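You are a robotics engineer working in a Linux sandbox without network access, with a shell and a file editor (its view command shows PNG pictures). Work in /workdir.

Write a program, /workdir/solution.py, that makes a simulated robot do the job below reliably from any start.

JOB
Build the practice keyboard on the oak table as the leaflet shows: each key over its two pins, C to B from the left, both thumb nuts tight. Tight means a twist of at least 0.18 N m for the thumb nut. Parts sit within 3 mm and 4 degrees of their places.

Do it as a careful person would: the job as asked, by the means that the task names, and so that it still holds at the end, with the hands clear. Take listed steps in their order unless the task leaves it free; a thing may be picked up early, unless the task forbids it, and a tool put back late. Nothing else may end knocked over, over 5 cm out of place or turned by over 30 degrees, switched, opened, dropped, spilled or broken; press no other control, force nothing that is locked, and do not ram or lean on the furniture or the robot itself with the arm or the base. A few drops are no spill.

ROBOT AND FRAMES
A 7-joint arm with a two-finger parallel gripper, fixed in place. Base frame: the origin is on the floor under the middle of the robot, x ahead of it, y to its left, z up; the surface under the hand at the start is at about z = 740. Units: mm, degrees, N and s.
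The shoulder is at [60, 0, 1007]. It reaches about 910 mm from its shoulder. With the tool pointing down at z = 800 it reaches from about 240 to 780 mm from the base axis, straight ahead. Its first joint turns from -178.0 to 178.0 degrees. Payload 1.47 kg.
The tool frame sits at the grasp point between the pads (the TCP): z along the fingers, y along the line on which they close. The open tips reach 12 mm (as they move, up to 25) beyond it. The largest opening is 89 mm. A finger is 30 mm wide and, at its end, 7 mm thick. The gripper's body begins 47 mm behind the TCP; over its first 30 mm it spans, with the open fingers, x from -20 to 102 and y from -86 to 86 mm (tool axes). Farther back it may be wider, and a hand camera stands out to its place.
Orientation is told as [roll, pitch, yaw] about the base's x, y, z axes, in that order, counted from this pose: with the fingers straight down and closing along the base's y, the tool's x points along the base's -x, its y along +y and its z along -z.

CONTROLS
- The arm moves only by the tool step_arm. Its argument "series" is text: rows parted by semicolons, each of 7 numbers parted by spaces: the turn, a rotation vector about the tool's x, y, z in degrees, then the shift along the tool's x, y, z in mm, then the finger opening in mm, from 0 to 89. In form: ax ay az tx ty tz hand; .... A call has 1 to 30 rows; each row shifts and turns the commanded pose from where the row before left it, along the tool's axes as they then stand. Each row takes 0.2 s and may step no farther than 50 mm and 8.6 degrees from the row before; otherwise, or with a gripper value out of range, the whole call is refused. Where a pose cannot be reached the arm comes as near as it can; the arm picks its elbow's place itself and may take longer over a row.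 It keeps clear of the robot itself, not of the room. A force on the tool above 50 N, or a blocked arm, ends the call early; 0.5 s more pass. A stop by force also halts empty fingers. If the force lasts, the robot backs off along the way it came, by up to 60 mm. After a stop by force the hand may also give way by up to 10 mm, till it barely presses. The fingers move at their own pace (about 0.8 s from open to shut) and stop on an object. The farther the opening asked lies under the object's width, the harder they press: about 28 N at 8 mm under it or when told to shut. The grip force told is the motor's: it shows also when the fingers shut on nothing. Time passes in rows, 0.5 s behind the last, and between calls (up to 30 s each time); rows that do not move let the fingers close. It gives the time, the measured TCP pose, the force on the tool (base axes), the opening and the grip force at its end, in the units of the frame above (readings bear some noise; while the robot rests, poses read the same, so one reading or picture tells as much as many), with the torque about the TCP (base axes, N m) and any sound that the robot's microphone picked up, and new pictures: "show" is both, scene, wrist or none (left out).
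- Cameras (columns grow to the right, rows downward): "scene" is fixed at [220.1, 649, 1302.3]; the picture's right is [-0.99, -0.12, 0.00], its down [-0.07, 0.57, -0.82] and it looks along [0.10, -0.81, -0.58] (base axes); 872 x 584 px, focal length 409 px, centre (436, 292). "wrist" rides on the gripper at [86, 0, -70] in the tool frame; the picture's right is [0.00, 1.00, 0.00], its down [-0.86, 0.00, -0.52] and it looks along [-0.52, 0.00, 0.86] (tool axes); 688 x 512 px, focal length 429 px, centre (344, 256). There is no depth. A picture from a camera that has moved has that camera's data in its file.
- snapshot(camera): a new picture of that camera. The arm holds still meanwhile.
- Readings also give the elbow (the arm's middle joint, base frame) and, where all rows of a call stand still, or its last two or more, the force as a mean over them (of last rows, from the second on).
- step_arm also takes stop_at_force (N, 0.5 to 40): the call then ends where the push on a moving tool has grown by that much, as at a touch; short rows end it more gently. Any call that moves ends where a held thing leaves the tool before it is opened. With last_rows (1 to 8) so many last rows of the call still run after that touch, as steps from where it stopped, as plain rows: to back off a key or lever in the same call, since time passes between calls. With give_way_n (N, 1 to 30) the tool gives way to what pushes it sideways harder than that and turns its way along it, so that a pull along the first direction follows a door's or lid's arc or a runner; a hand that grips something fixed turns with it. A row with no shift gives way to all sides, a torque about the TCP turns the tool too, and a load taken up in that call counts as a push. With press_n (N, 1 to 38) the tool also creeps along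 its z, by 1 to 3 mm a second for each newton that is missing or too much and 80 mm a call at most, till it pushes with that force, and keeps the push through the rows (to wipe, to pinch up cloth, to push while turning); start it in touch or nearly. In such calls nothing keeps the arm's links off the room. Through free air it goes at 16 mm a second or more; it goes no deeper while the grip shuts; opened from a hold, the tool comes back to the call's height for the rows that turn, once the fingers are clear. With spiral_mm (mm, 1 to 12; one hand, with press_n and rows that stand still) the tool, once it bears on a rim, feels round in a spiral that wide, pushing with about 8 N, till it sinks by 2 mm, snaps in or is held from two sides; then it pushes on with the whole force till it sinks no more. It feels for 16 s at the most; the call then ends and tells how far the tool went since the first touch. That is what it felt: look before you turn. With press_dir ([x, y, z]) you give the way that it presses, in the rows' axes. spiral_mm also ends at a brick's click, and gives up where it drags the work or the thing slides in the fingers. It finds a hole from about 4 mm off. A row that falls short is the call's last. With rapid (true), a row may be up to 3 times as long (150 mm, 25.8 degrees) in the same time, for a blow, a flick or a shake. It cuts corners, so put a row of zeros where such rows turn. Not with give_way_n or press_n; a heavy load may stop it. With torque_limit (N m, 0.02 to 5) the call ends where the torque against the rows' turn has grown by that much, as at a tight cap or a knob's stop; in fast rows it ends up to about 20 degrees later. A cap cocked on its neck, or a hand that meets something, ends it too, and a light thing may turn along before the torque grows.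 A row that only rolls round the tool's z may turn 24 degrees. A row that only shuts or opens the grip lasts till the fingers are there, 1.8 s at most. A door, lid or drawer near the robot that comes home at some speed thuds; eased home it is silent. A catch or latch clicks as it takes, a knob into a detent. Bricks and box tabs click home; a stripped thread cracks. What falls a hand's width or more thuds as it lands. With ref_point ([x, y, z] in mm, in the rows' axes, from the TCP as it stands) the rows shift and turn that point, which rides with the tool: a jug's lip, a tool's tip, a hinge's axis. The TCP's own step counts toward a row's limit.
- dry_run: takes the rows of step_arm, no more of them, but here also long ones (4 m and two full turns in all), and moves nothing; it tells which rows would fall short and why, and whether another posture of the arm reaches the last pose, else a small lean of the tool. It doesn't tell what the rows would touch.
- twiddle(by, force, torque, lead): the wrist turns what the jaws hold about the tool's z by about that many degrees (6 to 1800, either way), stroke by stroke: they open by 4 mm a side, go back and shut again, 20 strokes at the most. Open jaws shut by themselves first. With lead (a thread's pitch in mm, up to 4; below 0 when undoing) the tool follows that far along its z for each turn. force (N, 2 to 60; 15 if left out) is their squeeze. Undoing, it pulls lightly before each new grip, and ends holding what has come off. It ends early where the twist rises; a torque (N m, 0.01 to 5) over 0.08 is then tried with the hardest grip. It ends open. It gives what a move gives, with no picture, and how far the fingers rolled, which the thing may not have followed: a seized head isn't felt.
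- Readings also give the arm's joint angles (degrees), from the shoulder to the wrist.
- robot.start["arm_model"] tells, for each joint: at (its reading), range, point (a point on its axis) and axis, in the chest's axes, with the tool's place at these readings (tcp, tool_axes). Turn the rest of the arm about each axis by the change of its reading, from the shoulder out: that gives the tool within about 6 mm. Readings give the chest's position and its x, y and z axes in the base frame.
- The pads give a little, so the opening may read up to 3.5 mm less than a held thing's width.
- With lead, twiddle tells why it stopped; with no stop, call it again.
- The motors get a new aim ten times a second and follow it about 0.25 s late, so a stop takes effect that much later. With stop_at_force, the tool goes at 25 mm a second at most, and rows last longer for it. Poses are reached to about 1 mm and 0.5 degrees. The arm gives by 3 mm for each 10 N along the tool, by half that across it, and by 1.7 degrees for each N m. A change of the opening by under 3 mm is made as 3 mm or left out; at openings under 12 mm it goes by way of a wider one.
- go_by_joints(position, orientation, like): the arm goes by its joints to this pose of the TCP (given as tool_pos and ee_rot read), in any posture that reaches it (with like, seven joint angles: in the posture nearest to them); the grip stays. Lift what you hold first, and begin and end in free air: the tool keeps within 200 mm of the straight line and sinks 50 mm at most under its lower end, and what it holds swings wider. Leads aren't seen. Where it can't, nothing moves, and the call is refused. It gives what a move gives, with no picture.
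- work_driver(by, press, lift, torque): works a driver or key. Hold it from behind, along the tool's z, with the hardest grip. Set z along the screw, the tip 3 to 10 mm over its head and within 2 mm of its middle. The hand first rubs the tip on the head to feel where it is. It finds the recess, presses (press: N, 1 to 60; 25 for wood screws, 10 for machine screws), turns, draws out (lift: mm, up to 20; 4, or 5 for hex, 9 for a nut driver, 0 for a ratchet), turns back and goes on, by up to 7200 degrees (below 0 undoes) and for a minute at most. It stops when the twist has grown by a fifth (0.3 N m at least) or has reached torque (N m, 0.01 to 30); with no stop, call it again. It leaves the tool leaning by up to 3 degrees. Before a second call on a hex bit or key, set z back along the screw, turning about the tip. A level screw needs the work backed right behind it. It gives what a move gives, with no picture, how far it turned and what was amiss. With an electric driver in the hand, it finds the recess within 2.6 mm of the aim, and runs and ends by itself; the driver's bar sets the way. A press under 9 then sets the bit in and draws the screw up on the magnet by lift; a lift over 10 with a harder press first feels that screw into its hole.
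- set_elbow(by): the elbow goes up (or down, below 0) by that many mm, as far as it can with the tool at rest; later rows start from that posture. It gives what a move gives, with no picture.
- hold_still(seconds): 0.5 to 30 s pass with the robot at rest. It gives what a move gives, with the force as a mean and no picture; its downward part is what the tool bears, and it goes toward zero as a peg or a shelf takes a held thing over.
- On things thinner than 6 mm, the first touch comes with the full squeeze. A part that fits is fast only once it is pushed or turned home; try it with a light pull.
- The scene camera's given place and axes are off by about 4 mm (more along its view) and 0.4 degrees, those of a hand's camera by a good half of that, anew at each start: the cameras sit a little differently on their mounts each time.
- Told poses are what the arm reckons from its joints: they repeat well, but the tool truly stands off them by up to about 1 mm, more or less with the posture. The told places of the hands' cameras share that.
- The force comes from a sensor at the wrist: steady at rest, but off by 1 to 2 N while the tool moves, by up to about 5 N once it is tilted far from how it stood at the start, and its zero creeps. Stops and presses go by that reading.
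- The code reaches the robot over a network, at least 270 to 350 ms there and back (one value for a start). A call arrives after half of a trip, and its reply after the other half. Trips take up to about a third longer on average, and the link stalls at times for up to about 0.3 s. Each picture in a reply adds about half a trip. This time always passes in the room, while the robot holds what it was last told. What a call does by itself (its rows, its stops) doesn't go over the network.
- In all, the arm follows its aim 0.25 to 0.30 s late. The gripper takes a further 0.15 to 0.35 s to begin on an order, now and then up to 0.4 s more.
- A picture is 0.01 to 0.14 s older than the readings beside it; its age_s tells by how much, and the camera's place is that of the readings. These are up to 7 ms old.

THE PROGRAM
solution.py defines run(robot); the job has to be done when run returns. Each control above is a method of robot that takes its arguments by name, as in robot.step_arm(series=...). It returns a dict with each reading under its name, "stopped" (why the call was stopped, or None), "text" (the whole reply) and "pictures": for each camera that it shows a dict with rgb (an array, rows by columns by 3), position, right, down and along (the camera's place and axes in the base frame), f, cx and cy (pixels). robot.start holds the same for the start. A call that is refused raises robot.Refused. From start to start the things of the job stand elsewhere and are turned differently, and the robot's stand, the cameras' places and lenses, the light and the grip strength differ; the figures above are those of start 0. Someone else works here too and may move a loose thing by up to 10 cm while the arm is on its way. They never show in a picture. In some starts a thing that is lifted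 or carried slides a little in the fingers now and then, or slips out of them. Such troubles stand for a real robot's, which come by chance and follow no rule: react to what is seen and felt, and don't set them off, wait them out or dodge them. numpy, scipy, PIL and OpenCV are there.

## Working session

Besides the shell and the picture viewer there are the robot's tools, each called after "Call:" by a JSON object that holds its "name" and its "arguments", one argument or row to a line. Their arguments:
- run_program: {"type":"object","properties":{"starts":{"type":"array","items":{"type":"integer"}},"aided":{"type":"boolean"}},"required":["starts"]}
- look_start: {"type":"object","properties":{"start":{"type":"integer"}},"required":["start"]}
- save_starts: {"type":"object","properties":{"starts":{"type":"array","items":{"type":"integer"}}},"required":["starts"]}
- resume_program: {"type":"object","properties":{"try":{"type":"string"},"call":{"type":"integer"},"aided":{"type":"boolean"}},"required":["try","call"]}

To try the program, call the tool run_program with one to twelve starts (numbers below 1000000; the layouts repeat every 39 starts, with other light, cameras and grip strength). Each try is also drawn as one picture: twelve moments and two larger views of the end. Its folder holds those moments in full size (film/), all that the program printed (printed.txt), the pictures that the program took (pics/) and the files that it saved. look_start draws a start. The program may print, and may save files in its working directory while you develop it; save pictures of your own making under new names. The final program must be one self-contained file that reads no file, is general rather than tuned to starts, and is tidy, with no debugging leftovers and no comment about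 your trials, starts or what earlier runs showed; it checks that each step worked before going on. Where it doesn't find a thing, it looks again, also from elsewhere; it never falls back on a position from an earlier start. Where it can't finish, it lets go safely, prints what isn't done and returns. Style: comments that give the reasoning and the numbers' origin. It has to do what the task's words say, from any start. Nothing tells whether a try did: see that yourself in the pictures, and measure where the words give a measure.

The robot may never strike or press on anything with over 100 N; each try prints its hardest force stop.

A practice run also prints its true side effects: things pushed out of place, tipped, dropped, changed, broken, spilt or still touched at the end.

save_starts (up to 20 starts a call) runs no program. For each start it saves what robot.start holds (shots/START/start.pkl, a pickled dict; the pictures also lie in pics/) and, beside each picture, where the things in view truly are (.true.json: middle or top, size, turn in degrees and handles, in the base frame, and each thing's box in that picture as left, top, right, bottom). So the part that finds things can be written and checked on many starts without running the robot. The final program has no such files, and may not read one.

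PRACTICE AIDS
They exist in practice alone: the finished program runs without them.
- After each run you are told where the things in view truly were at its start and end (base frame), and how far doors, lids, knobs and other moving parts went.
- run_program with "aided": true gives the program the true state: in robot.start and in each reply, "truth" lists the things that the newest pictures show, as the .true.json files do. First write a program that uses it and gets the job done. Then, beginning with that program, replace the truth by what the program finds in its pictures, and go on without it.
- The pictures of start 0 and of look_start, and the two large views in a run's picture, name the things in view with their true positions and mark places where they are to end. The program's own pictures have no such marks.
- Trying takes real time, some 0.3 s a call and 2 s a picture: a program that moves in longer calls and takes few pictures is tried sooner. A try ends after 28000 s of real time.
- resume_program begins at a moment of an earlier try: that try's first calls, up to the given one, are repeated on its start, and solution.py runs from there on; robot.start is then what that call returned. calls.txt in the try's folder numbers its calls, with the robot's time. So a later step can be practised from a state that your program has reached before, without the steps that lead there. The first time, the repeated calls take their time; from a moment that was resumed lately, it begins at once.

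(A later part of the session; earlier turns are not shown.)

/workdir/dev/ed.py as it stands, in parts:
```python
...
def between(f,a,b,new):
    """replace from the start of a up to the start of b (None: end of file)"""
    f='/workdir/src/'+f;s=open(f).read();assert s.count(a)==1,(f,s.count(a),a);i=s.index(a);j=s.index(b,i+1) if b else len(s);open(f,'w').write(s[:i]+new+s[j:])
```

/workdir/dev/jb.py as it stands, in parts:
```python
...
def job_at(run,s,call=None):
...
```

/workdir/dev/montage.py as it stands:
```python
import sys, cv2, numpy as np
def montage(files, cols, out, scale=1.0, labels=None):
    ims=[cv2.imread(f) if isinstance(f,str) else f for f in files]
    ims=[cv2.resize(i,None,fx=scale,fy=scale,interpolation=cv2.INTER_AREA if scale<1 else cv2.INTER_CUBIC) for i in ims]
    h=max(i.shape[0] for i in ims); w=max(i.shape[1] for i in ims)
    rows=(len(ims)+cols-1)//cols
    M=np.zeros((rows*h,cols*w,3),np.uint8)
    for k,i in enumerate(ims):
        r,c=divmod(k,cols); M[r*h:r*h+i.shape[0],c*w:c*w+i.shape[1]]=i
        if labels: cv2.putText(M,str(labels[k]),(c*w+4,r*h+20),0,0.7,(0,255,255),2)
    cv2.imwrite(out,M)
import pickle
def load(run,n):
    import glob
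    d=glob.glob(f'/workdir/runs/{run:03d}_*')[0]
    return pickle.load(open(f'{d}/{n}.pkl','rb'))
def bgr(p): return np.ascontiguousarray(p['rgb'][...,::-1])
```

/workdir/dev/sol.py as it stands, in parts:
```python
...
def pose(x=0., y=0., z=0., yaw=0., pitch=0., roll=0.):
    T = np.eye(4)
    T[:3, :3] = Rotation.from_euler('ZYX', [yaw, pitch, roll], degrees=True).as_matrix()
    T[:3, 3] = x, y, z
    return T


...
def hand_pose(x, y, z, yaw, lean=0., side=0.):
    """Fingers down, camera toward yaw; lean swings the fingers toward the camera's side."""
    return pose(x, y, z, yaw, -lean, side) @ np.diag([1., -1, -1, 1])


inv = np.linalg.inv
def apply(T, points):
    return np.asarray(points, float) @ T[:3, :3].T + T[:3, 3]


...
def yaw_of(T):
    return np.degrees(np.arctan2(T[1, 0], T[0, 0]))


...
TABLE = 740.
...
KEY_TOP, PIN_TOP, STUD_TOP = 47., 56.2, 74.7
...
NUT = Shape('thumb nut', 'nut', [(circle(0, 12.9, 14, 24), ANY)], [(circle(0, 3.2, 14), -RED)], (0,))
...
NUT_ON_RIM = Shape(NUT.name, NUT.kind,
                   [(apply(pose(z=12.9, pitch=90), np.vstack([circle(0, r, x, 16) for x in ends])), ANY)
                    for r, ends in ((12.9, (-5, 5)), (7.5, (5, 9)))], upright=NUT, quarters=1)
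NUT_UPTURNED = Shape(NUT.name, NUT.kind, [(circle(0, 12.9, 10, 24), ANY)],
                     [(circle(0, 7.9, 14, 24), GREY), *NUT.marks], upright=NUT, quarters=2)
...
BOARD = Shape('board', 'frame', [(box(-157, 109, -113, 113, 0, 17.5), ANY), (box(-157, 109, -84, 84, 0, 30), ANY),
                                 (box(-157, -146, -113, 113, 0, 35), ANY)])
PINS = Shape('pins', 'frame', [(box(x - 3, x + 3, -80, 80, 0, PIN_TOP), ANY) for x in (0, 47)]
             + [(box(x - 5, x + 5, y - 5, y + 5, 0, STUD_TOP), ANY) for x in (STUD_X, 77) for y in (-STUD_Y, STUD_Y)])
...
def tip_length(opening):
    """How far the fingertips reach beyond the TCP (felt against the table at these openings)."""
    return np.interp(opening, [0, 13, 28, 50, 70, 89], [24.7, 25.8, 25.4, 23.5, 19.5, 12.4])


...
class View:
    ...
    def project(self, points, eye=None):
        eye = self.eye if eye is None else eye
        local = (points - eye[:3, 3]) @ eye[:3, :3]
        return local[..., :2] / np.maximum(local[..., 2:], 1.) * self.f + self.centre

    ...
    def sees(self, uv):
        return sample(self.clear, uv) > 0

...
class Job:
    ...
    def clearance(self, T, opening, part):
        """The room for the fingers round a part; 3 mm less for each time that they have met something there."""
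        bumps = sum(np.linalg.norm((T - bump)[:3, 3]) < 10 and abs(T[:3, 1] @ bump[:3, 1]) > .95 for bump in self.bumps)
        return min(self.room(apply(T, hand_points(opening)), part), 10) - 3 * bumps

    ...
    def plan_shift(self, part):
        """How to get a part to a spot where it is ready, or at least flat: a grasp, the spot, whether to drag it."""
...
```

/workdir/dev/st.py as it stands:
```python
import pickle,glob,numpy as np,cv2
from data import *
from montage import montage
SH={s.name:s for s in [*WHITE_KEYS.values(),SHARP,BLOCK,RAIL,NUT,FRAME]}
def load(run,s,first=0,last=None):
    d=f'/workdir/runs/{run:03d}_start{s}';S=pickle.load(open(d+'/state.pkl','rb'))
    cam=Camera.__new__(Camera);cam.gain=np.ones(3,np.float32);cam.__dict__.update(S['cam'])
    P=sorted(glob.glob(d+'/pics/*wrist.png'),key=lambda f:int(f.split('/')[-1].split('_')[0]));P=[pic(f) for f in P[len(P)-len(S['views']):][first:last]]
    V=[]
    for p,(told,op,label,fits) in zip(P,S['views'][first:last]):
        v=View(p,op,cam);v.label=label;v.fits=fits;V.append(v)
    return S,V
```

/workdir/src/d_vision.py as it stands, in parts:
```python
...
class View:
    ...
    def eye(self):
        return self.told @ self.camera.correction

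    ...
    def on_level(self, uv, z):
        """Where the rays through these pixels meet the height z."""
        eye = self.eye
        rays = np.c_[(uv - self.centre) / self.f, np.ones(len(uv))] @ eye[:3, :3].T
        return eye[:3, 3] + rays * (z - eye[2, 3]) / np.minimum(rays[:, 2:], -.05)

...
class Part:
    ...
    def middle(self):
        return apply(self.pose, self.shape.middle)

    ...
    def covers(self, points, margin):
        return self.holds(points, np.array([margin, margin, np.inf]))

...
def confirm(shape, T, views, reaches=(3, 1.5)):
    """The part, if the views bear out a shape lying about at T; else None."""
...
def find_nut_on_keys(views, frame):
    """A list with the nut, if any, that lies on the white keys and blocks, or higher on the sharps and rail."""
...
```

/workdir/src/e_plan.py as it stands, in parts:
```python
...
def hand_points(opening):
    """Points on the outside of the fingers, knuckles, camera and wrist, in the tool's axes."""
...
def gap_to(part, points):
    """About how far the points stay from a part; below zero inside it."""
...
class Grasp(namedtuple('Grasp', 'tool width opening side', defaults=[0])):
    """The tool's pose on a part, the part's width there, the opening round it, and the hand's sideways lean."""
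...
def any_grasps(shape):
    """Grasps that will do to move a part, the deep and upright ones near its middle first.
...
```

Call:
{"name": "run_program", "arguments": {
  "starts": [31,34,60,40,46,48,90,92]
}}

```text
start 31: the program ran to its end; ended at 2242 s after 1004 calls; force stops 0; side effects: none; picture: runs/042_start31/film.png
truly, at the start (base frame, mm): red dot key middle [426.0, 176.0, 749.0], turned 1.0 degrees; orange dot key middle [602.0, 242.0, 749.0], turned 8.0 degrees; yellow dot key middle [267.0, 251.0, 749.0], turned -5.0 degrees; green dot key middle [491.0, 191.0, 749.0], turned 0.0 degrees; blue dot key middle [328.0, 180.0, 749.0], turned 1.0 degrees; purple dot key middle [534.0, 195.0, 749.0], turned 0.0 degrees; pink dot key middle [375.0, 187.0, 749.0], turned -4.0 degrees; sharp key middle [268.0, -323.0, 755.0], turned 174.0 degrees; sharp key middle [313.0, -326.0, 755.0], turned -180.0 degrees; sharp key middle [359.0, -360.0, 755.0], turned 176.0 degrees; sharp key middle [396.0, -329.0, 755.0], turned 179.0 degrees; sharp key middle [437.0, -319.0, 755.0], turned 177.0 degrees; end block middle [488.0, -356.0, 756.0], turned -178.0 degrees; end block middle [605.0, -358.0, 756.0], turned -177.0 degrees; key rail middle [279.0, -58.0, 747.0], turned -88.0 degrees; thumb nut middle [303.0, -486.0, 747.0], turned -27.0 degrees
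truly, at the end (base frame, mm): red dot key middle [448.0, -9.0, 778.0], turned -90.0 degrees; orange dot key middle [448.0, -33.0, 778.0], turned -90.0 degrees; yellow dot key middle [448.0, -56.0, 778.0], turned -90.0 degrees; green dot key middle [448.0, -80.0, 778.0], turned -90.0 degrees; blue dot key middle [448.0, -103.0, 778.0], turned -90.0 degrees; purple dot key middle [448.0, -127.0, 778.0], turned -90.0 degrees; pink dot key middle [449.0, -150.0, 778.0], turned -90.0 degrees; sharp key middle [473.0, -19.0, 784.0], turned -90.0 degrees; sharp key middle [473.0, -142.0, 784.0], turned -90.0 degrees; sharp key middle [473.0, -47.0, 784.0], turned -90.0 degrees; sharp key middle [473.0, -88.0, 784.0], turned -91.0 degrees; sharp key middle [473.0, -115.0, 784.0], turned -90.0 degrees; end block middle [448.0, 18.0, 773.0], turned -90.0 degrees; end block middle [448.0, -177.0, 773.0], turned -90.0 degrees; key rail middle [457.0, -79.0, 796.0], turned 90.0 degrees; thumb nut middle [457.0, 18.0, 810.0], turned 35.0 degrees
The keyboard is built.

start 34: the program ran to its end; ended at 1705 s after 749 calls; force stops 0; side effects: none; picture: runs/042_start34/film.png
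truly, at the start (base frame, mm): red dot key middle [489.0, 371.0, 749.0], turned 176.0 degrees; orange dot key middle [632.0, 303.0, 749.0], turned 2.0 degrees; yellow dot key middle [323.0, 324.0, 749.0], turned 0.0 degrees; green dot key middle [539.0, 295.0, 749.0], turned 0.0 degrees; blue dot key middle [369.0, 288.0, 749.0], turned 0.0 degrees; purple dot key middle [584.0, 296.0, 749.0], turned 2.0 degrees; pink dot key middle [420.0, 294.0, 749.0], turned 1.0 degrees; sharp key middle [304.0, -211.0, 755.0], turned 177.0 degrees; sharp key middle [349.0, -216.0, 755.0], turned -177.0 degrees; sharp key middle [403.0, -252.0, 755.0], turned 177.0 degrees; sharp key middle [443.0, -213.0, 755.0], turned -177.0 degrees; sharp key middle [496.0, -210.0, 755.0], turned 179.0 degrees; end block middle [540.0, -247.0, 756.0], turned 178.0 degrees; end block middle [622.0, -246.0, 756.0], turned -178.0 degrees; key rail middle [331.0, 19.0, 747.0], turned -90.0 degrees; thumb nut middle [356.0, -395.0, 747.0], turned -101.0 degrees
truly, at the end (base frame, mm): red dot key middle [497.0, 91.0, 778.0], turned -90.0 degrees; orange dot key middle [498.0, 68.0, 778.0], turned -90.0 degrees; yellow dot key middle [498.0, 44.0, 778.0], turned -90.0 degrees; green dot key middle [498.0, 21.0, 778.0], turned -90.0 degrees; blue dot key middle [498.0, -3.0, 778.0], turned -90.0 degrees; purple dot key middle [498.0, -27.0, 778.0], turned -90.0 degrees; pink dot key middle [498.0, -50.0, 778.0], turned -90.0 degrees; sharp key middle [523.0, -41.0, 784.0], turned -90.0 degrees; sharp key middle [523.0, 82.0, 784.0], turned -91.0 degrees; sharp key middle [524.0, 53.0, 784.0], turned -89.0 degrees; sharp key middle [523.0, 12.0, 784.0], turned -91.0 degrees; sharp key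 middle [523.0, -15.0, 784.0], turned -91.0 degrees; end block middle [498.0, 118.0, 773.0], turned -90.0 degrees; end block middle [498.0, -78.0, 773.0], turned -90.0 degrees; key rail middle [507.0, 20.0, 796.0], turned -90.0 degrees; thumb nut middle [506.0, 118.0, 810.0], turned -61.0 degrees
The keyboard is built.

start 60: the program ran to its end; ended at 2858 s after 1192 calls; force stops 0; side effects: none; picture: runs/042_start60/film.png
truly, at the start (base frame, mm): red dot key middle [501.0, 311.0, 749.0], turned 0.0 degrees; orange dot key middle [671.0, 293.0, 749.0], turned -9.0 degrees; yellow dot key middle [331.0, 284.0, 749.0], turned 3.0 degrees; green dot key middle [544.0, 308.0, 749.0], turned 0.0 degrees; blue dot key middle [384.0, 312.0, 749.0], turned 0.0 degrees; purple dot key middle [613.0, 283.0, 749.0], turned -1.0 degrees; pink dot key middle [436.0, 361.0, 749.0], turned -174.0 degrees; sharp key middle [313.0, -295.0, 755.0], turned -175.0 degrees; sharp key middle [363.0, -213.0, 755.0], turned -173.0 degrees; sharp key middle [421.0, -237.0, 755.0], turned -180.0 degrees; sharp key middle [449.0, -226.0, 755.0], turned -180.0 degrees; sharp key middle [487.0, -225.0, 755.0], turned 176.0 degrees; end block middle [539.0, -242.0, 756.0], turned -178.0 degrees; end block middle [672.0, -233.0, 756.0], turned -141.0 degrees; key rail middle [315.0, 32.0, 747.0], turned -94.0 degrees; thumb nut middle [372.0, -352.0, 747.0], turned 66.0 degrees
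truly, at the end (base frame, mm): red dot key middle [498.0, 91.0, 778.0], turned -90.0 degrees; orange dot key middle [497.0, 68.0, 778.0], turned -90.0 degrees; yellow dot key middle [497.0, 44.0, 778.0], turned -90.0 degrees; green dot key middle [497.0, 21.0, 778.0], turned -90.0 degrees; blue dot key middle [497.0, -2.0, 778.0], turned -90.0 degrees; purple dot key middle [498.0, -26.0, 778.0], turned -90.0 degrees; pink dot key middle [498.0, -50.0, 778.0], turned -90.0 degrees; sharp key middle [523.0, 54.0, 784.0], turned -90.0 degrees; sharp key middle [523.0, 82.0, 784.0], turned -90.0 degrees; sharp key middle [523.0, -14.0, 784.0], turned -90.0 degrees; sharp key middle [523.0, -41.0, 784.0], turned -90.0 degrees; sharp key middle [523.0, 13.0, 784.0], turned -91.0 degrees; end block middle [497.0, 119.0, 773.0], turned -91.0 degrees; end block middle [498.0, -78.0, 773.0], turned -90.0 degrees; key rail middle [506.0, 20.0, 796.0], turned 90.0 degrees; thumb nut middle [506.0, -77.0, 810.0], turned -158.0 degrees
The keyboard is built.

start 40: the program ran to its end; ended at 2069 s after 968 calls; force stops 0; side effects: pk nut1 on the floor; picture: runs/042_start40/film.png
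truly, at the start (base frame, mm): red dot key middle [479.0, 404.0, 749.0], turned -4.0 degrees; orange dot key middle [669.0, 419.0, 749.0], turned -8.0 degrees; yellow dot key middle [306.0, 432.0, 749.0], turned -4.0 degrees; green dot key middle [540.0, 416.0, 749.0], turned 0.0 degrees; blue dot key middle [376.0, 403.0, 749.0], turned -3.0 degrees; purple dot key middle [599.0, 435.0, 749.0], turned 2.0 degrees; pink dot key middle [424.0, 412.0, 749.0], turned 1.0 degrees; sharp key middle [322.0, -148.0, 755.0], turned 174.0 degrees; sharp key middle [363.0, -126.0, 755.0], turned -180.0 degrees; sharp key middle [399.0, -144.0, 755.0], turned 178.0 degrees; sharp key middle [447.0, -131.0, 755.0], turned -172.0 degrees; sharp key middle [492.0, -126.0, 755.0], turned -180.0 degrees; end block middle [542.0, -148.0, 756.0], turned -178.0 degrees; end block middle [608.0, -153.0, 756.0], turned -6.0 degrees; key rail middle [307.0, 164.0, 747.0], turned -87.0 degrees; thumb nut middle [314.0, -293.0, 747.0], turned -100.0 degrees
truly, at the end (base frame, mm): red dot key middle [498.0, 191.0, 778.0], turned -90.0 degrees; orange dot key middle [498.0, 167.0, 778.0], turned -90.0 degrees; yellow dot key middle [498.0, 144.0, 778.0], turned -90.0 degrees; green dot key middle [498.0, 120.0, 778.0], turned -90.0 degrees; blue dot key middle [498.0, 97.0, 778.0], turned -90.0 degrees; purple dot key middle [498.0, 74.0, 778.0], turned -91.0 degrees; pink dot key middle [498.0, 50.0, 778.0], turned -90.0 degrees; sharp key middle [523.0, 181.0, 784.0], turned -90.0 degrees; sharp key middle [523.0, 153.0, 784.0], turned -90.0 degrees; sharp key middle [523.0, 112.0, 784.0], turned -91.0 degrees; sharp key middle [523.0, 58.0, 784.0], turned -90.0 degrees; sharp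 key middle [524.0, 85.0, 784.0], turned -91.0 degrees; end block middle [499.0, 217.0, 773.0], turned -90.0 degrees; end block middle [498.0, 23.0, 773.0], turned -90.0 degrees; key rail middle [507.0, 120.0, 796.0], turned 90.0 degrees; thumb nut middle [391.0, -511.0, 12.0], turned -113.0 degrees
Stopped: no thumb nut lies ready.  Not fitted: left thumb nut

start 46: the program ran to its end; ended at 1245 s after 535 calls; force stops 0; side effects: none; picture: runs/042_start46/film.png
truly, at the start (base frame, mm): red dot key middle [219.0, 525.0, 749.0], turned 41.0 degrees; orange dot key middle [350.0, 673.0, 749.0], turned 51.0 degrees; yellow dot key middle [117.0, 404.0, 749.0], turned 47.0 degrees; green dot key middle [280.0, 564.0, 749.0], turned 45.0 degrees; blue dot key middle [171.0, 420.0, 749.0], turned 46.0 degrees; purple dot key middle [336.0, 582.0, 749.0], turned 44.0 degrees; pink dot key middle [195.0, 472.0, 749.0], turned 44.0 degrees; sharp key middle [505.0, 21.0, 755.0], turned -136.0 degrees; sharp key middle [525.0, 53.0, 755.0], turned -139.0 degrees; sharp key middle [559.0, 82.0, 755.0], turned -136.0 degrees; sharp key middle [577.0, 134.0, 755.0], turned -137.0 degrees; sharp key middle [691.0, 235.0, 755.0], turned -134.0 degrees; end block middle [662.0, 165.0, 756.0], turned -138.0 degrees; end block middle [739.0, 254.0, 756.0], turned -137.0 degrees; key rail middle [327.0, 177.0, 747.0], turned -50.0 degrees; thumb nut middle [629.0, -56.0, 747.0], turned -82.0 degrees
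truly, at the end (base frame, mm): red dot key middle [394.0, 380.0, 778.0], turned -45.0 degrees; orange dot key middle [410.0, 364.0, 778.0], turned -45.0 degrees; yellow dot key middle [427.0, 347.0, 778.0], turned -45.0 degrees; green dot key middle [444.0, 331.0, 778.0], turned -45.0 degrees; blue dot key middle [461.0, 314.0, 778.0], turned -45.0 degrees; purple dot key middle [477.0, 298.0, 778.0], turned -46.0 degrees; pink dot key middle [494.0, 281.0, 778.0], turned -46.0 degrees; sharp key middle [419.0, 391.0, 784.0], turned -45.0 degrees; sharp key middle [438.0, 372.0, 784.0], turned -45.0 degrees; sharp key middle [468.0, 342.0, 784.0], turned -46.0 degrees; sharp key middle [487.0, 324.0, 784.0], turned -46.0 degrees; sharp key middle [506.0, 305.0, 784.0], turned -45.0 degrees; end block middle [375.0, 399.0, 773.0], turned -45.0 degrees; end block middle [513.0, 262.0, 773.0], turned -45.0 degrees; key rail middle [451.0, 338.0, 796.0], turned -45.0 degrees; thumb nut middle [381.0, 406.0, 810.0], turned -47.0 degrees
The keyboard is built.

start 48: the program ran to its end; ended at 1756 s after 854 calls; force stops 0; side effects: none; picture: runs/042_start48/film.png
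truly, at the start (base frame, mm): red dot key middle [209.0, 535.0, 749.0], turned 45.0 degrees; orange dot key middle [332.0, 777.0, 749.0], turned -144.0 degrees; yellow dot key middle [90.0, 433.0, 749.0], turned 45.0 degrees; green dot key middle [243.0, 578.0, 749.0], turned 50.0 degrees; blue dot key middle [159.0, 452.0, 749.0], turned -134.0 degrees; purple dot key middle [316.0, 640.0, 749.0], turned 42.0 degrees; pink dot key middle [189.0, 483.0, 749.0], turned 44.0 degrees; sharp key middle [490.0, 33.0, 755.0], turned -134.0 degrees; sharp key middle [519.0, 78.0, 755.0], turned -131.0 degrees; sharp key middle [568.0, 98.0, 755.0], turned -135.0 degrees; sharp key middle [583.0, 122.0, 755.0], turned -135.0 degrees; sharp key middle [602.0, 159.0, 755.0], turned -140.0 degrees; end block middle [669.0, 172.0, 756.0], turned -140.0 degrees; end block middle [711.0, 225.0, 756.0], turned -137.0 degrees; key rail middle [269.0, 228.0, 747.0], turned -46.0 degrees; thumb nut middle [617.0, -56.0, 747.0], turned -84.0 degrees
truly, at the end (base frame, mm): red dot key middle [394.0, 381.0, 778.0], turned -45.0 degrees; orange dot key middle [411.0, 364.0, 778.0], turned -45.0 degrees; yellow dot key middle [427.0, 348.0, 778.0], turned -45.0 degrees; green dot key middle [444.0, 331.0, 778.0], turned -45.0 degrees; blue dot key middle [460.0, 315.0, 778.0], turned -46.0 degrees; purple dot key middle [477.0, 298.0, 778.0], turned -45.0 degrees; pink dot key middle [494.0, 281.0, 778.0], turned -45.0 degrees; sharp key middle [418.0, 392.0, 784.0], turned -46.0 degrees; sharp key middle [438.0, 372.0, 784.0], turned -45.0 degrees; sharp key middle [468.0, 343.0, 784.0], turned -46.0 degrees; sharp key middle [486.0, 324.0, 784.0], turned -45.0 degrees; sharp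 key middle [506.0, 304.0, 784.0], turned -44.0 degrees; end block middle [375.0, 401.0, 773.0], turned -46.0 degrees; end block middle [513.0, 262.0, 773.0], turned -45.0 degrees; key rail middle [450.0, 337.0, 796.0], turned -45.0 degrees; thumb nut middle [512.0, 337.0, 794.0], turned -56.0 degrees
Stopped: no thumb nut lies ready.  Not fitted: left thumb nut

start 90: the program ran to its end; ended at 2033 s after 1032 calls; force stops 1, the hardest at 50 N; side effects: none; picture: runs/042_start90/film.png
truly, at the start (base frame, mm): red dot key middle [484.0, 235.0, 749.0], turned 4.0 degrees; orange dot key middle [730.0, 323.0, 749.0], turned 121.0 degrees; yellow dot key middle [334.0, 263.0, 749.0], turned 3.0 degrees; green dot key middle [545.0, 227.0, 749.0], turned 0.0 degrees; blue dot key middle [380.0, 245.0, 749.0], turned 0.0 degrees; purple dot key middle [584.0, 245.0, 749.0], turned 0.0 degrees; pink dot key middle [426.0, 233.0, 749.0], turned -1.0 degrees; sharp key middle [310.0, -263.0, 755.0], turned -179.0 degrees; sharp key middle [371.0, -259.0, 755.0], turned 178.0 degrees; sharp key middle [410.0, -263.0, 755.0], turned -175.0 degrees; sharp key middle [449.0, -276.0, 755.0], turned -180.0 degrees; sharp key middle [491.0, -272.0, 755.0], turned -179.0 degrees; end block middle [536.0, -296.0, 756.0], turned -176.0 degrees; end block middle [711.0, -320.0, 756.0], turned 95.0 degrees; key rail middle [312.0, 7.0, 747.0], turned -86.0 degrees; thumb nut middle [315.0, -433.0, 747.0], turned 138.0 degrees
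truly, at the end (base frame, mm): red dot key middle [498.0, 40.0, 778.0], turned -90.0 degrees; orange dot key middle [498.0, 17.0, 778.0], turned -90.0 degrees; yellow dot key middle [498.0, -6.0, 778.0], turned -90.0 degrees; green dot key middle [497.0, -30.0, 778.0], turned -90.0 degrees; blue dot key middle [498.0, -53.0, 778.0], turned -90.0 degrees; purple dot key middle [498.0, -77.0, 778.0], turned -90.0 degrees; pink dot key middle [499.0, -101.0, 778.0], turned -90.0 degrees; sharp key middle [523.0, 31.0, 784.0], turned -90.0 degrees; sharp key middle [523.0, 3.0, 784.0], turned -90.0 degrees; sharp key middle [523.0, -38.0, 784.0], turned -91.0 degrees; sharp key middle [523.0, -65.0, 784.0], turned -91.0 degrees; sharp key middle [524.0, -91.0, 784.0], turned -90.0 degrees; end block middle [498.0, 68.0, 773.0], turned -90.0 degrees; end block middle [499.0, -128.0, 773.0], turned -90.0 degrees; key rail middle [507.0, -29.0, 796.0], turned 90.0 degrees; thumb nut middle [554.0, -68.0, 794.0], turned 21.0 degrees
Stopped: the thumb nut is not where it was.  Not fitted: right thumb nut

start 92: the program ran to its end; ended at 3077 s after 1359 calls; force stops 0; side effects: none; picture: runs/042_start92/film.png
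truly, at the start (base frame, mm): red dot key middle [203.0, 535.0, 749.0], turned 43.0 degrees; orange dot key middle [378.0, 766.0, 749.0], turned -92.0 degrees; yellow dot key middle [120.0, 414.0, 749.0], turned 47.0 degrees; green dot key middle [227.0, 578.0, 749.0], turned 45.0 degrees; blue dot key middle [119.0, 487.0, 749.0], turned 48.0 degrees; purple dot key middle [265.0, 654.0, 749.0], turned 42.0 degrees; pink dot key middle [177.0, 498.0, 749.0], turned 44.0 degrees; sharp key middle [484.0, 52.0, 755.0], turned -133.0 degrees; sharp key middle [501.0, 90.0, 755.0], turned -133.0 degrees; sharp key middle [510.0, 137.0, 755.0], turned -138.0 degrees; sharp key middle [567.0, 143.0, 755.0], turned -139.0 degrees; sharp key middle [582.0, 207.0, 755.0], turned -134.0 degrees; end block middle [636.0, 205.0, 756.0], turned -135.0 degrees; end block middle [742.0, 265.0, 756.0], turned 33.0 degrees; key rail middle [299.0, 218.0, 747.0], turned -48.0 degrees; thumb nut middle [612.0, -2.0, 747.0], turned -47.0 degrees
truly, at the end (base frame, mm): red dot key middle [357.0, 416.0, 778.0], turned -46.0 degrees; orange dot key middle [375.0, 399.0, 778.0], turned -45.0 degrees; yellow dot key middle [391.0, 382.0, 778.0], turned -45.0 degrees; green dot key middle [407.0, 365.0, 778.0], turned -45.0 degrees; blue dot key middle [424.0, 349.0, 778.0], turned -45.0 degrees; purple dot key middle [441.0, 332.0, 778.0], turned -45.0 degrees; pink dot key middle [457.0, 316.0, 778.0], turned -46.0 degrees; sharp key middle [382.0, 427.0, 784.0], turned -46.0 degrees; sharp key middle [402.0, 406.0, 784.0], turned -45.0 degrees; sharp key middle [432.0, 378.0, 784.0], turned -45.0 degrees; sharp key middle [469.0, 339.0, 784.0], turned -45.0 degrees; sharp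 key middle [451.0, 359.0, 784.0], turned -45.0 degrees; end block middle [339.0, 435.0, 773.0], turned -46.0 degrees; end block middle [476.0, 296.0, 773.0], turned -46.0 degrees; key rail middle [415.0, 372.0, 796.0], turned 135.0 degrees; thumb nut middle [345.0, 441.0, 810.0], turned -15.0 degrees
The keyboard is built.
```

```bash
cd /workdir/runs; for s in 48 90; do echo "--- $s"; grep -n "DROP\|TROUBLE\|==\|tumbled\|fit thumb\|stopped" 042_start$s/trace.txt | grep -v "no way there" | cut -c1-200 | tail -32; done
```

```text
--- 48
774:#669 t1206  feel<touch<seated (-13.48 21.82 88.96 | 90.07 1.90 -0.00) F -1.0 0.7 0.1 M -0.08 -0.17 0.03 w 0.0 16.3 q 43 19 1 117 -3 44 -88 stopped in row 13: the force on the tool changed by as mu
777:== left thumb nut at call 671
781:   fit thumb nut take<fetch<install (-174.21 -395.99 0.76 | -51.45 -0.00 0.00) moved [ 0.65 -0.41 -0.  ] [ 0.   -0.   -0.76] [[48, 46], [24, 24]]
788:   DROP 5/14
790:   !! TROUBLE injected install<build
803:== left thumb nut at call 692
807:   fit thumb nut take<fetch<install (-59.16 -234.51 0.76 | -30.90 -0.00 -0.00) moved [ 0.2  -0.32 -0.  ] [ 0.   -0.   -0.84] [[48, 47], [24, 24]]
814:   DROP 6/10
816:   !! TROUBLE injected install<build
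829:   tumbled views [124, 125, 126, 127]
851:   tumbled views [128, 129, 130, 131, 132, 133, 134, 135, 136]
852:== right thumb nut at call 732
856:   fit thumb nut take<fetch<install (-62.07 -379.14 0.76 | -41.00 -0.00 -0.00) moved [ 0.2   0.08 -0.  ] [ 0.   -0.    0.78] [[48, 48], [24, 24]]
866:   fit thumb nut measure<come_over<start_nut (-13.68 -97.67 97.22 | -26.54 -0.27 0.20) moved [1.23 0.23 0.22] [-0.13 -0.47  0.  ] [[30, 29], [24, 24]]
870:#748 t1347  feel<lower<start_nut (-14.89 -98.24 98.26 | -14.63 0.60 0.10) F 0.0 0.8 -2.1 M -0.16 -0.14 0.03 w 25.2 20.9 q 28 21 1 112 0 47 0 stopped in row 7: the force on the tool changed by as m
871:#749 t1349  feel<start_nut<install (-14.89 -98.24 98.26 | -14.63 0.60 0.10) F -0.8 0.4 -0.1 M -0.15 -0.13 0.03 w 25.2 20.5 q 28 21 1 112 0 47 0 stopped in row 4: the force on the tool changed by a
880:#758 t1592 twiddle screw<tighten<install (-14.47 -98.38 91.76 | -40.23 -0.50 -0.10) F -0.9 1.1 -0.8 M -0.16 -0.15 0.03 w 38.9 0.1 q 25 21 5 113 -3 45 27 fingers rolled: 297.0 strokes: 6 stopped: t
884:#762 t1600  feel<touch<tighten (-13.90 -98.24 102.46 | -40.23 -0.50 -0.10) F -1.0 0.5 0.0 M -0.07 -0.14 0.03 w 0.0 16.9 q 25 20 5 112 -2 46 27 stopped in row 13: the force on the tool changed by a
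887:== left thumb nut at call 764
888:   !! TROUBLE no thumb nut lies ready fetch<install<build
901:   tumbled views [139, 140, 141, 142]
921:   tumbled views [143, 144, 145, 146, 147, 148, 149, 150, 151]
922:== left thumb nut at call 793
923:   !! TROUBLE no thumb nut lies ready fetch<install<build
937:   tumbled views [152, 153, 154, 155]
957:   tumbled views [156, 157, 158, 159, 160, 161, 162, 163, 164]
958:== left thumb nut at call 822
959:   !! TROUBLE no thumb nut lies ready fetch<install<build
971:   tumbled views [165, 166, 167, 168]
993:   tumbled views [169, 170, 171, 172, 173, 174, 175, 176, 177]
994:== left thumb nut at call 851
995:   !! TROUBLE no thumb nut lies ready fetch<install<build
--- 90
957:   fit thumb nut take<tip_over<fetch (-33.62 -215.76 0.41 | -30.51 -0.00 0.00) moved [-0.75  0.42  0.  ] [ 0.   -0.   -0.48] [[48, 48], [48, 40], [24, 24]]
964:#812 t1459 go_by_joints travel<carry_to<lay_aside (-86.82 -184.41 96.01 | -30.47 -60.10 179.90) F 0.5 0.5 1.3 M 0.05 0.15 -0.03 w 0.0 21.7 q -30 27 1 165 1 -73 0 stops so far: 1, the hardest at 50
965:   !! TROUBLE the held thing left the tool; the commanded pose is now the measured one travel<carry_to<lay_aside
984:   tumbled views [181, 182, 183, 184]
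1008:   tumbled views [185, 186, 187, 188, 189, 190, 191, 192, 193]
1009:== right thumb nut at call 847
1013:   fit thumb nut take<tip_over<fetch (-77.19 -190.85 0.41 | -30.41 -0.00 0.00) moved [-0.7  -0.04  0.  ] [ 0.   -0.   -0.42] [[48, 48], [48, 30], [24, 24]]
1043:   tumbled views [195, 196, 197, 198] (-111.10 -221.27 0.41 | -83.91 0.00 0.00) 0.62
1047:   fit thumb nut take<shift<fetch (-111.16 -221.64 0.41 | -84.02 0.00 0.00) moved [ 0.37 -0.1  -0.  ] [ 0.  -0.  -0.1] [[32, 31], [12, 11]]
1054:#886 t1626  feel<put_down<shift (-72.10 -249.13 35.21 | -89.77 0.10 -0.20) F 0.0 1.0 1.2 M -0.17 0.02 0.04 w 25.2 26.8 q -33 20 -2 126 1 33 53 stops so far: 1, the hardest at 50 N stopped in row 
1069:   tumbled views [200, 201, 202, 203] (-71.78 -242.32 0.41 | -90.77 0.00 0.00) 0.70
1073:   fit thumb nut take<tip_over<fetch (-72.36 -242.14 0.41 | -90.17 0.00 0.00) moved [-0.17 -0.58 -0.  ] [ 0.  -0.   0.6] [[40, 38], [0, 0]]
1083:#911 t1677  feel<put_down<lay_aside (-109.90 -248.79 27.11 | 95.03 -59.80 -0.00) F 0.0 0.8 1.4 M -0.24 0.01 0.01 w 25.2 26.8 q -55 54 2 79 25 100 -156 stops so far: 1, the hardest at 50 N stopped
1098:   tumbled views [205, 206, 207, 208]
1102:   fit thumb nut take<fetch<install (-110.92 -238.72 0.41 | -38.10 -0.00 0.00) moved [ 0.43 -0.07 -0.  ] [ 0.   -0.   -0.56] [[48, 48], [24, 24]]
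1108:#932 t1717  move<lift<fetch (-111.69 -238.78 124.81 | -38.17 -0.10 0.00) F -0.2 0.9 1.2 M -0.16 -0.02 0.03 w 0.0 22.3 q -33 2 -4 131 0 45 0 stops so far: 1, the hardest at 50 N stopped in row 4: 
1109:   !! TROUBLE stopped in row 4: the held thing left the tool; the commanded pose is now the measured one move<lift<fetch
1124:   tumbled views [210, 211, 212, 213]
1144:   tumbled views [214, 215, 216, 217, 218, 219, 220, 221, 222]
1145:== left thumb nut at call 962
1149:   fit thumb nut take<fetch<install (-111.21 -239.30 0.41 | -38.46 -0.00 0.00) moved [-0.02 -0.22 -0.  ] [ 0.   -0.   -0.82] [[48, 48], [24, 24]]
1159:   fit thumb nut measure<come_over<start_nut (-13.99 96.94 96.95 | -3.62 -0.27 -0.34) moved [0.37 0.04 0.97] [-0.22  0.02 -0.  ] [[47, 47], [24, 24]]
1165:#980 t1792  feel<start_nut<install (-14.18 98.00 97.81 | 8.33 -0.00 0.20) F -0.2 1.6 2.7 M -0.11 0.0 0.04 w 26.0 26.8 q 3 7 4 131 0 41 0 stops so far: 1, the hardest at 50 N stopped in row 2: the
1172:#987 t1958 twiddle screw<tighten<install (-13.78 98.30 92.61 | 27.03 0.50 0.30) F 0.3 0.3 1.6 M -0.09 0.03 0.03 w 39.6 0.1 q 2 8 5 130 -1 41 -17 stops so far: 1, the hardest at 50 N fingers rolle
1176:#991 t1966  feel<touch<tighten (-13.58 97.60 102.11 | 26.93 0.50 0.30) F 0.1 0.5 1.9 M -0.12 0.01 0.04 w 0.0 21.8 q 2 7 5 130 0 42 -17 stops so far: 1, the hardest at 50 N stopped in row 13: the 
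1179:== right thumb nut at call 993
1180:   !! TROUBLE no thumb nut lies ready fetch<install<build
1193:   tumbled views [225, 226, 227, 228]
1218:   tumbled views [229, 230, 231, 232, 233, 234, 235, 236, 237] (105.28 527.16 0.41 | -0.83 -0.00 0.00) 0.67
1219:== right thumb nut at call 1025
1224:   fit thumb nut take<tip_over<fetch (101.57 529.79 0.41 | -3.35 -0.00 0.00) moved [-3.75  2.58  0.  ] [-0.    0.   -2.51] [[40, 12], [0, 0]]
1225:   !! TROUBLE the thumb nut is not where it was take<tip_over<fetch
```

```bash
cd /workdir/runs; grep -n -B8 -A3 "hardest at 50" 042_start90/trace.txt | head -30 | cut -c1-260; grep -n "DROP\|TROUBLE\|==" 042_start90/trace.txt | grep -v "no way there" | cut -c1-160 | sed -n 1,60p | tail -34
cd ../dev; export PYTHONPATH=.:$PYTHONPATH; cat > /tmp/a.py <<'E'
from st import *
out=[]
for s,a,b,P in((48,124,137,(512,337,794)),(90,214,238,(554,-68,794))):
  S,V=load(42,s,a,b);ims=[]
  for v in V:
    uv=v.project(np.array([P],float))[0]
    if v.sees(uv[None])[0] and 25<uv[0]<660 and 25<uv[1]<490:
      ims.append(cv2.resize(cv2.getRectSubPix(v.image.astype(np.uint8),(90,90),tuple(map(float,uv)))[...,::-1],None,fx=2.5,fy=2.5,interpolation=cv2.INTER_CUBIC))
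  print(s,apply(inv(S['frame']),P),len(ims));out+=ims[:5]
montage(out,5,'/workdir/view/a.png')
E
python /tmp/a.py
```

```text
783-== right thumb nut at call 662
784-#663 t1198  grip<travel<take (-153.94 -31.13 263.31 | -11.27 -22.00 -0.20) F 0.4 0.7 0.8 M -0.1 0.09 -0.02 w 50.0 0.2 q -11 -52 0 159 0 51 0
785-#664 t1200 go_by_joints travel<take<shift (-5.88 -69.61 173.91 | 3.93 -15.00 0.00) F 0.3 0.8 0.8 M -0.13 0.07 -0.01 w 50.0 0.0 q -12 -5 -1 137 7 34 -23
786-#665 snapshot look<take<shift view 133
787-   fit thumb nut take<shift<fetch (26.67 -66.64 48.41 | -11.74 -0.00 0.00) moved [-0.05  0.05 -0.  ] [ 0.   -0.   -0.41] [[48, 46], [24, 24]]
788-#666 t1202  move<close_on<take (5.92 -67.53 129.71 | 3.23 -14.90 0.10) F 0.4 0.7 0.8 M -0.12 0.06 -0.01 w 34.0 0.0 q -11 1 -1 137 9 26 -23
789-#667 t1203  move<close_on<take (9.92 -67.63 116.61 | 3.23 -14.90 0.10) F 0.1 0.8 0.5 M -0.13 0.03 -0.01 w 34.0 0.0 q -11 3 -1 137 9 24 -24
790-#668 t1207  feel<close_on<take (18.72 -67.34 83.51 | 3.23 -14.90 0.10) F -0.1 1.0 1.4 M -0.12 0.06 0.0 w 34.0 0.3 q -11 9 0 136 12 19 -25 stopped in row 13: the force on the tool changed by as much as was asked; the commanded pose now lies on the r
791:#669 t1208  grip<close_on<take (18.82 -68.04 85.51 | 3.23 -14.90 0.10) F 0.3 0.8 1.1 M -0.15 0.06 -0.02 w 0.0 21.7 q -11 9 0 136 11 19 -25 stops so far: 1, the hardest at 50 N stopped in row 1: the force on the tool passed its limit at 50 N (the readings a
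792-   !! TROUBLE the thumb nut is not in the fingers close_on<take<shift
793:#670 t1210  grip<let_go<recover (18.62 -67.94 85.91 | 3.23 -14.90 0.10) F -0.2 0.8 1.7 M -0.08 0.06 0.0 w 8.0 0.0 q -11 9 0 136 11 19 -25 stops so far: 1, the hardest at 50 N
794:#671 t1212  rise<let_go<recover (8.52 -68.43 124.71 | 3.23 -14.90 0.10) F 0.2 0.6 0.5 M -0.1 0.04 -0.01 w 8.0 0.1 q -11 2 -1 137 9 26 -23 stops so far: 1, the hardest at 50 N
795:#672 t1214  grip<travel<overlook (8.62 -68.63 124.91 | 3.23 -14.90 0.10) F 0.4 0.3 0.5 M -0.06 0.06 0.0 w 88.8 0.1 q -11 2 -1 137 9 26 -24 stops so far: 1, the hardest at 50 N
796:#673 t1216 go_by_joints travel<overlook<look_at (-79.89 -152.92 282.61 | -25.57 -31.10 0.20) F 0.5 0.9 1.0 M -0.08 0.09 -0.05 w 88.8 0.0 q -25 -31 0 149 0 31 0 stops so far: 1, the hardest at 50 N
797-#674 snapshot look<overlook<look_at view 134
798:#675 t1218 go_by_joints travel<overlook<look_at (79.30 -81.42 322.91 | -11.47 -31.30 0.00) F 0.2 0.7 0.9 M -0.08 0.07 -0.03 w 88.8 0.2 q -12 -7 0 121 0 34 0 stops so far: 1, the hardest at 50 N
799-#676 snapshot look<overlook<look_at view 135
800:#677 t1221 go_by_joints travel<overlook<look_at (-38.34 47.53 281.91 | 2.03 -31.00 0.20) F 0.3 0.9 0.6 M -0.13 0.06 -0.05 w 88.8 0.0 q 2 -31 0 149 0 31 0 stops so far: 1, the hardest at 50 N
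801-#678 snapshot look<overlook<look_at view 136
802:#679 t1223 go_by_joints travel<overlook<look_at (-160.74 -31.93 263.31 | -11.67 -22.10 0.20) F 0.4 0.8 0.7 M -0.1 0.06 -0.02 w 88.8 0.0 q -11 -54 0 160 0 52 0 stops so far: 1, the hardest at 50 N
803-#680 snapshot look<overlook<look_at view 137
804-   parts 0
805-   tumbled views [134, 135, 136, 137]
806:#681 t1229 go_by_joints travel<overlook<look_round (-160.44 -443.93 326.61 | -57.67 -30.90 0.10) F 0.2 0.4 0.7 M -0.02 0.04 0.01 w 88.8 0.1 q -54 -5 -2 118 0 35 0 stops so far: 1, the hardest at 50 N
807-#682 snapshot look<overlook<look_round view 138
808:#683 t1231 go_by_joints travel<overlook<look_round (27.30 -250.15 326.11 | -29.87 -31.10 0.00) F 0.3 0.8 0.7 M -0.07 0.07 -0.03 w 88.8 0.0 q -29 -5 0 118 0 35 0 stops so far: 1, the hardest at 50 N
809-#684 snapshot look<overlook<look_round view 139
810:#685 t1234 go_by_joints travel<overlook<look_round (101.11 12.76 326.51 | -1.87 -31.00 -0.30) F 0.2 0.6 0.8 M -0.08 0.05 -0.01 w 88.8 0.1 q -2 -5 1 118 0 35 0 stops so far: 1, the hardest at 50 N
811-#686 snapshot look<overlook<look_round view 140
812:#687 t1236 go_by_joints travel<overlook<look_round (43.54 278.83 326.01 | 26.43 -30.80 -0.40) F 0.3 0.7 0.4 M -0.1 0.05 -0.02 w 88.8 0.1 q 24 -5 2 118 0 35 0 stops so far: 1, the hardest at 50 N
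420:== C sharp at call 357
446:== D sharp at call 379
456:   !! TROUBLE stopped in row 3: the held thing left the tool; the commanded pose is now the measured one move<lift<fetch
474:== D sharp at call 401
500:== F sharp at call 423
526:== G sharp at call 445
552:== A sharp at call 467
578:== left end block at call 489
605:== right end block at call 513
634:== key rail at call 539
662:== left thumb nut at call 564
673:   DROP 11/15
675:   !! TROUBLE injected install<build
709:== left thumb nut at call 603
720:   DROP 9/14
722:   !! TROUBLE injected install<build
761:== right thumb nut at call 645
769:   !! TROUBLE the fingers met something at the thumb nut close_on<take<shift
783:== right thumb nut at call 662
792:   !! TROUBLE the thumb nut is not in the fingers close_on<take<shift
831:== left thumb nut at call 701
840:   !! TROUBLE the thumb nut is not in the fingers close_on<take<shift
878:== left thumb nut at call 739
917:   DROP 1/10
919:   !! TROUBLE injected install<build
953:== right thumb nut at call 802
965:   !! TROUBLE the held thing left the tool; the commanded pose is now the measured one travel<carry_to<lay_aside
1009:== right thumb nut at call 847
1109:   !! TROUBLE stopped in row 4: the held thing left the tool; the commanded pose is now the measured one move<lift<fetch
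1145:== left thumb nut at call 962
1179:== right thumb nut at call 993
1180:   !! TROUBLE no thumb nut lies ready fetch<install<build
1219:== right thumb nut at call 1025
1225:   !! TROUBLE the thumb nut is not where it was take<tip_over<fetch
48 [ 29.56699171 -45.66618139  54.76318835] 5
90 [ 33.1537162  -37.95955862  54.4146573 ] 5
```

View /workdir/view/a.png

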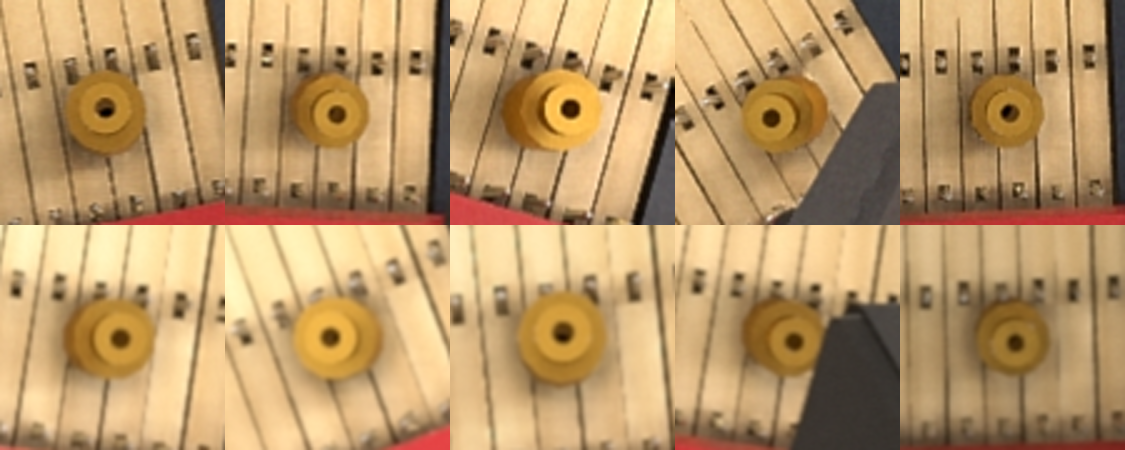

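```bash
cd /workdir/dev; export PYTHONPATH=.:$PYTHONPATH; cat > /tmp/e.py <<'E'
from ed import *
between('d_vision.py','def find_nut_on_keys','def find_leaflet','''def find_nut_on_keys(views, frame):
    """A list with the nut, if any, that lies on the white keys and blocks, or higher on the sharps and rail."""
    found = []
    for view, z, shape in product(views, (KEY_TOP + .5, KEY_TOP + 14), (NUT, NUT_UPTURNED)):
        spots = view.on_level(view.holes, TABLE + z + NUT.height)
        for spot in spots[Part(BOARD, frame).covers(spots, 0) & ~Part(PINS, frame).covers(spots, 4)]:
            found += filter(None, [confirm(shape, pose(*spot[:2], TABLE + z, yaw_of(frame)), views, (4, 2, 1.5))])
    return sorted(found, key=lambda part: (part.shape is NUT, -part.score))[:1]


''')
between('e_plan.py','''    options = []
    for corners, _ in shape.solids:''','''def tipping_grasps''','''    options, disc = [], shape in (NUT, NUT_UPTURNED)
    for corners, _ in shape.solids:
        (front, right, bottom), (back, left, top) = corners.min(0), corners.max(0)
        edges = [np.linspace([front, y, top], [back, y, top], int(back - front)) for y in (right, left)]
        places = np.linspace(front + 11, back - 11, int(back - front) // 20 + 1)
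        if disc:
            bottom, places = 0, (0, -4, 4, -8, 8, -11, 11)
        for x, turn, (lean, side, depth) in product(places, (0, 180), leans):
            # Leaning sideways, the fingers straddle the part's upper 9 mm.
            opening = (left - right) * np.cos(np.radians(side)) + 9 * np.sin(np.radians(abs(side))) + 8
            tool = pose(x, (left + right) / 2, top - 4.5, roll=side) @ hand_pose(0, 0, 0, turn, lean)
            fingers = hand_points(opening)
            tool = tool @ pose(z=(apply(tool, fingers)[:, 2].min() - max(bottom + 1.5, top - depth)) / -tool[2, 2])
            # Both pads have to cover 10 mm of a top edge; of a disc they touch only the middle.
            covered = [(abs(p[:, 0]) < 15) & (p[:, 2] < tip_length(opening) - 2.5)
                       for p in (apply(inv(tool), edge) for edge in edges)]
            if all(hits[10:15].all() if disc else hits.sum() >= 10 for hits in covered) \\
                    and gap_to(Part(shape, np.eye(4)), apply(tool, fingers)) > 1:
                rank = 3 * abs(side) + lean + abs(x) / 3 + 20 - depth
                options += [(rank, Grasp(pose(yaw=about) @ tool, left - right, opening, side))
                            for about in (range(0, 180, 15) if disc and not side else (0,))]
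    return [grasp for _, grasp in sorted(options, key=lambda option: option[0])]


''')
E
python /tmp/e.py; python mk.py trace.py; cat > /tmp/b.py <<'E'
from jb import *
import time
def rel(T,F):
    T=inv(F)@T;return '(%.1f %.1f %.1f | %.1f %.1f %.1f)'%(*T[:3,3],*Rotation.from_matrix(T[:3,:3]).as_euler('ZYX',degrees=True))
print(len(any_grasps(NUT)),len(any_grasps(NUT_UPTURNED)),len(any_grasps(NUT_ON_RIM)))
for run,s,c,R in((42,48,764,((124,128),(128,137),(139,143),(143,152))),(42,90,993,((120,124),(128,132),(134,138),(225,229),(229,238))),(41,31,891,((148,152),(163,167)))):
 for a,b in R:
  S,V=load(run,s,a,b);j=job_at(run,s,c);F=j.frame;t=time.time();j.loose=[]
  P=find_nut_on_keys(V,F)
  print(s,a,'%.0fs'%(time.time()-t),[(p.shape.quarters,rel(p.pose,F),round(p.score,2)) for p in P])
  for p in P:
    j.loose.append(p);t=time.time();pl=j.plan_shift(p);print('   plan %.0fs'%(time.time()-t),pl and (rel(p.pose@pl[0].tool@np.diag([1,-1,-1,1]),F),pl[0].side,pl[2],j.clearance(p.pose@pl[0].tool,pl[0].opening,p)))
E
python /tmp/b.py
```

```text
896 660 52
48 124 11s [(2, '(29.3 -43.7 48.3 | -0.0 -0.0 -0.0)', np.float64(0.82))]
   plan 1s ('(25.3 -43.7 74.7 | -0.0 -0.0 -0.0)', 0, False, np.float64(2.7631614509941755))
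48 128 12s [(2, '(29.5 -44.1 48.3 | -0.0 -0.0 -0.0)', np.float64(0.92))]
   plan 1s ('(25.5 -44.1 74.7 | -0.0 -0.0 -0.0)', 0, False, np.float64(2.7631637167263534))
48 139 8s [(2, '(28.8 -43.9 48.3 | -0.0 -0.0 -0.0)', np.float64(0.81))]
   plan 1s ('(24.8 -43.9 74.7 | -0.0 -0.0 -0.0)', 0, False, np.float64(2.7631628754821804))
48 143 10s [(2, '(29.2 -43.9 48.3 | -0.0 -0.0 -0.0)', np.float64(0.81))]
   plan 1s ('(25.2 -43.9 74.7 | -0.0 -0.0 -0.0)', 0, False, np.float64(2.763167489680086))
90 120 1s [(2, '(32.2 -38.2 47.9 | -0.0 -0.0 0.0)', np.float64(0.88))]
   plan 1s ('(24.2 -38.2 74.3 | -0.0 -0.0 0.0)', 0, False, np.float64(2.414643831944886))
90 128 4s [(2, '(32.2 -38.3 47.9 | 0.2 -0.0 0.0)', np.float64(0.88))]
   plan 1s ('(24.2 -38.3 74.3 | 0.2 -0.0 0.0)', 0, False, np.float64(2.4146343058981756))
90 134 4s [(2, '(31.8 -38.0 47.9 | -0.0 -0.0 0.0)', np.float64(0.97))]
   plan 1s ('(27.8 -38.0 74.3 | -0.0 -0.0 0.0)', 0, False, np.float64(1.1567827370079158))
90 225 3s [(2, '(32.4 -38.0 47.9 | -0.0 -0.0 0.0)', np.float64(0.82))]
   plan 1s ('(24.4 -38.0 74.3 | -0.0 -0.0 0.0)', 0, False, np.float64(2.4146413576664827))
90 229 5s [(2, '(36.7 -36.6 61.4 | 0.0 -0.0 0.0)', np.float64(0.88))]
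   plan 1s ('(36.7 -36.6 87.8 | 0.0 -0.0 0.0)', 0, False, np.float64(6.71465629839399))
31 148 9s [(0, '(12.8 -84.1 47.1 | 0.0 -0.0 0.0)', np.float64(0.77))]
   plan 3s ('(16.7 -85.2 79.0 | -15.0 -0.0 0.0)', 0, False, np.float64(2.479641904272171))
31 163 12s [(0, '(12.8 -85.9 47.1 | -0.0 -0.0 0.0)', np.float64(0.85))]
   plan 3s ('(16.7 -86.9 79.0 | -15.0 -0.0 0.0)', 0, False, np.float64(2.4795971637756793))
```

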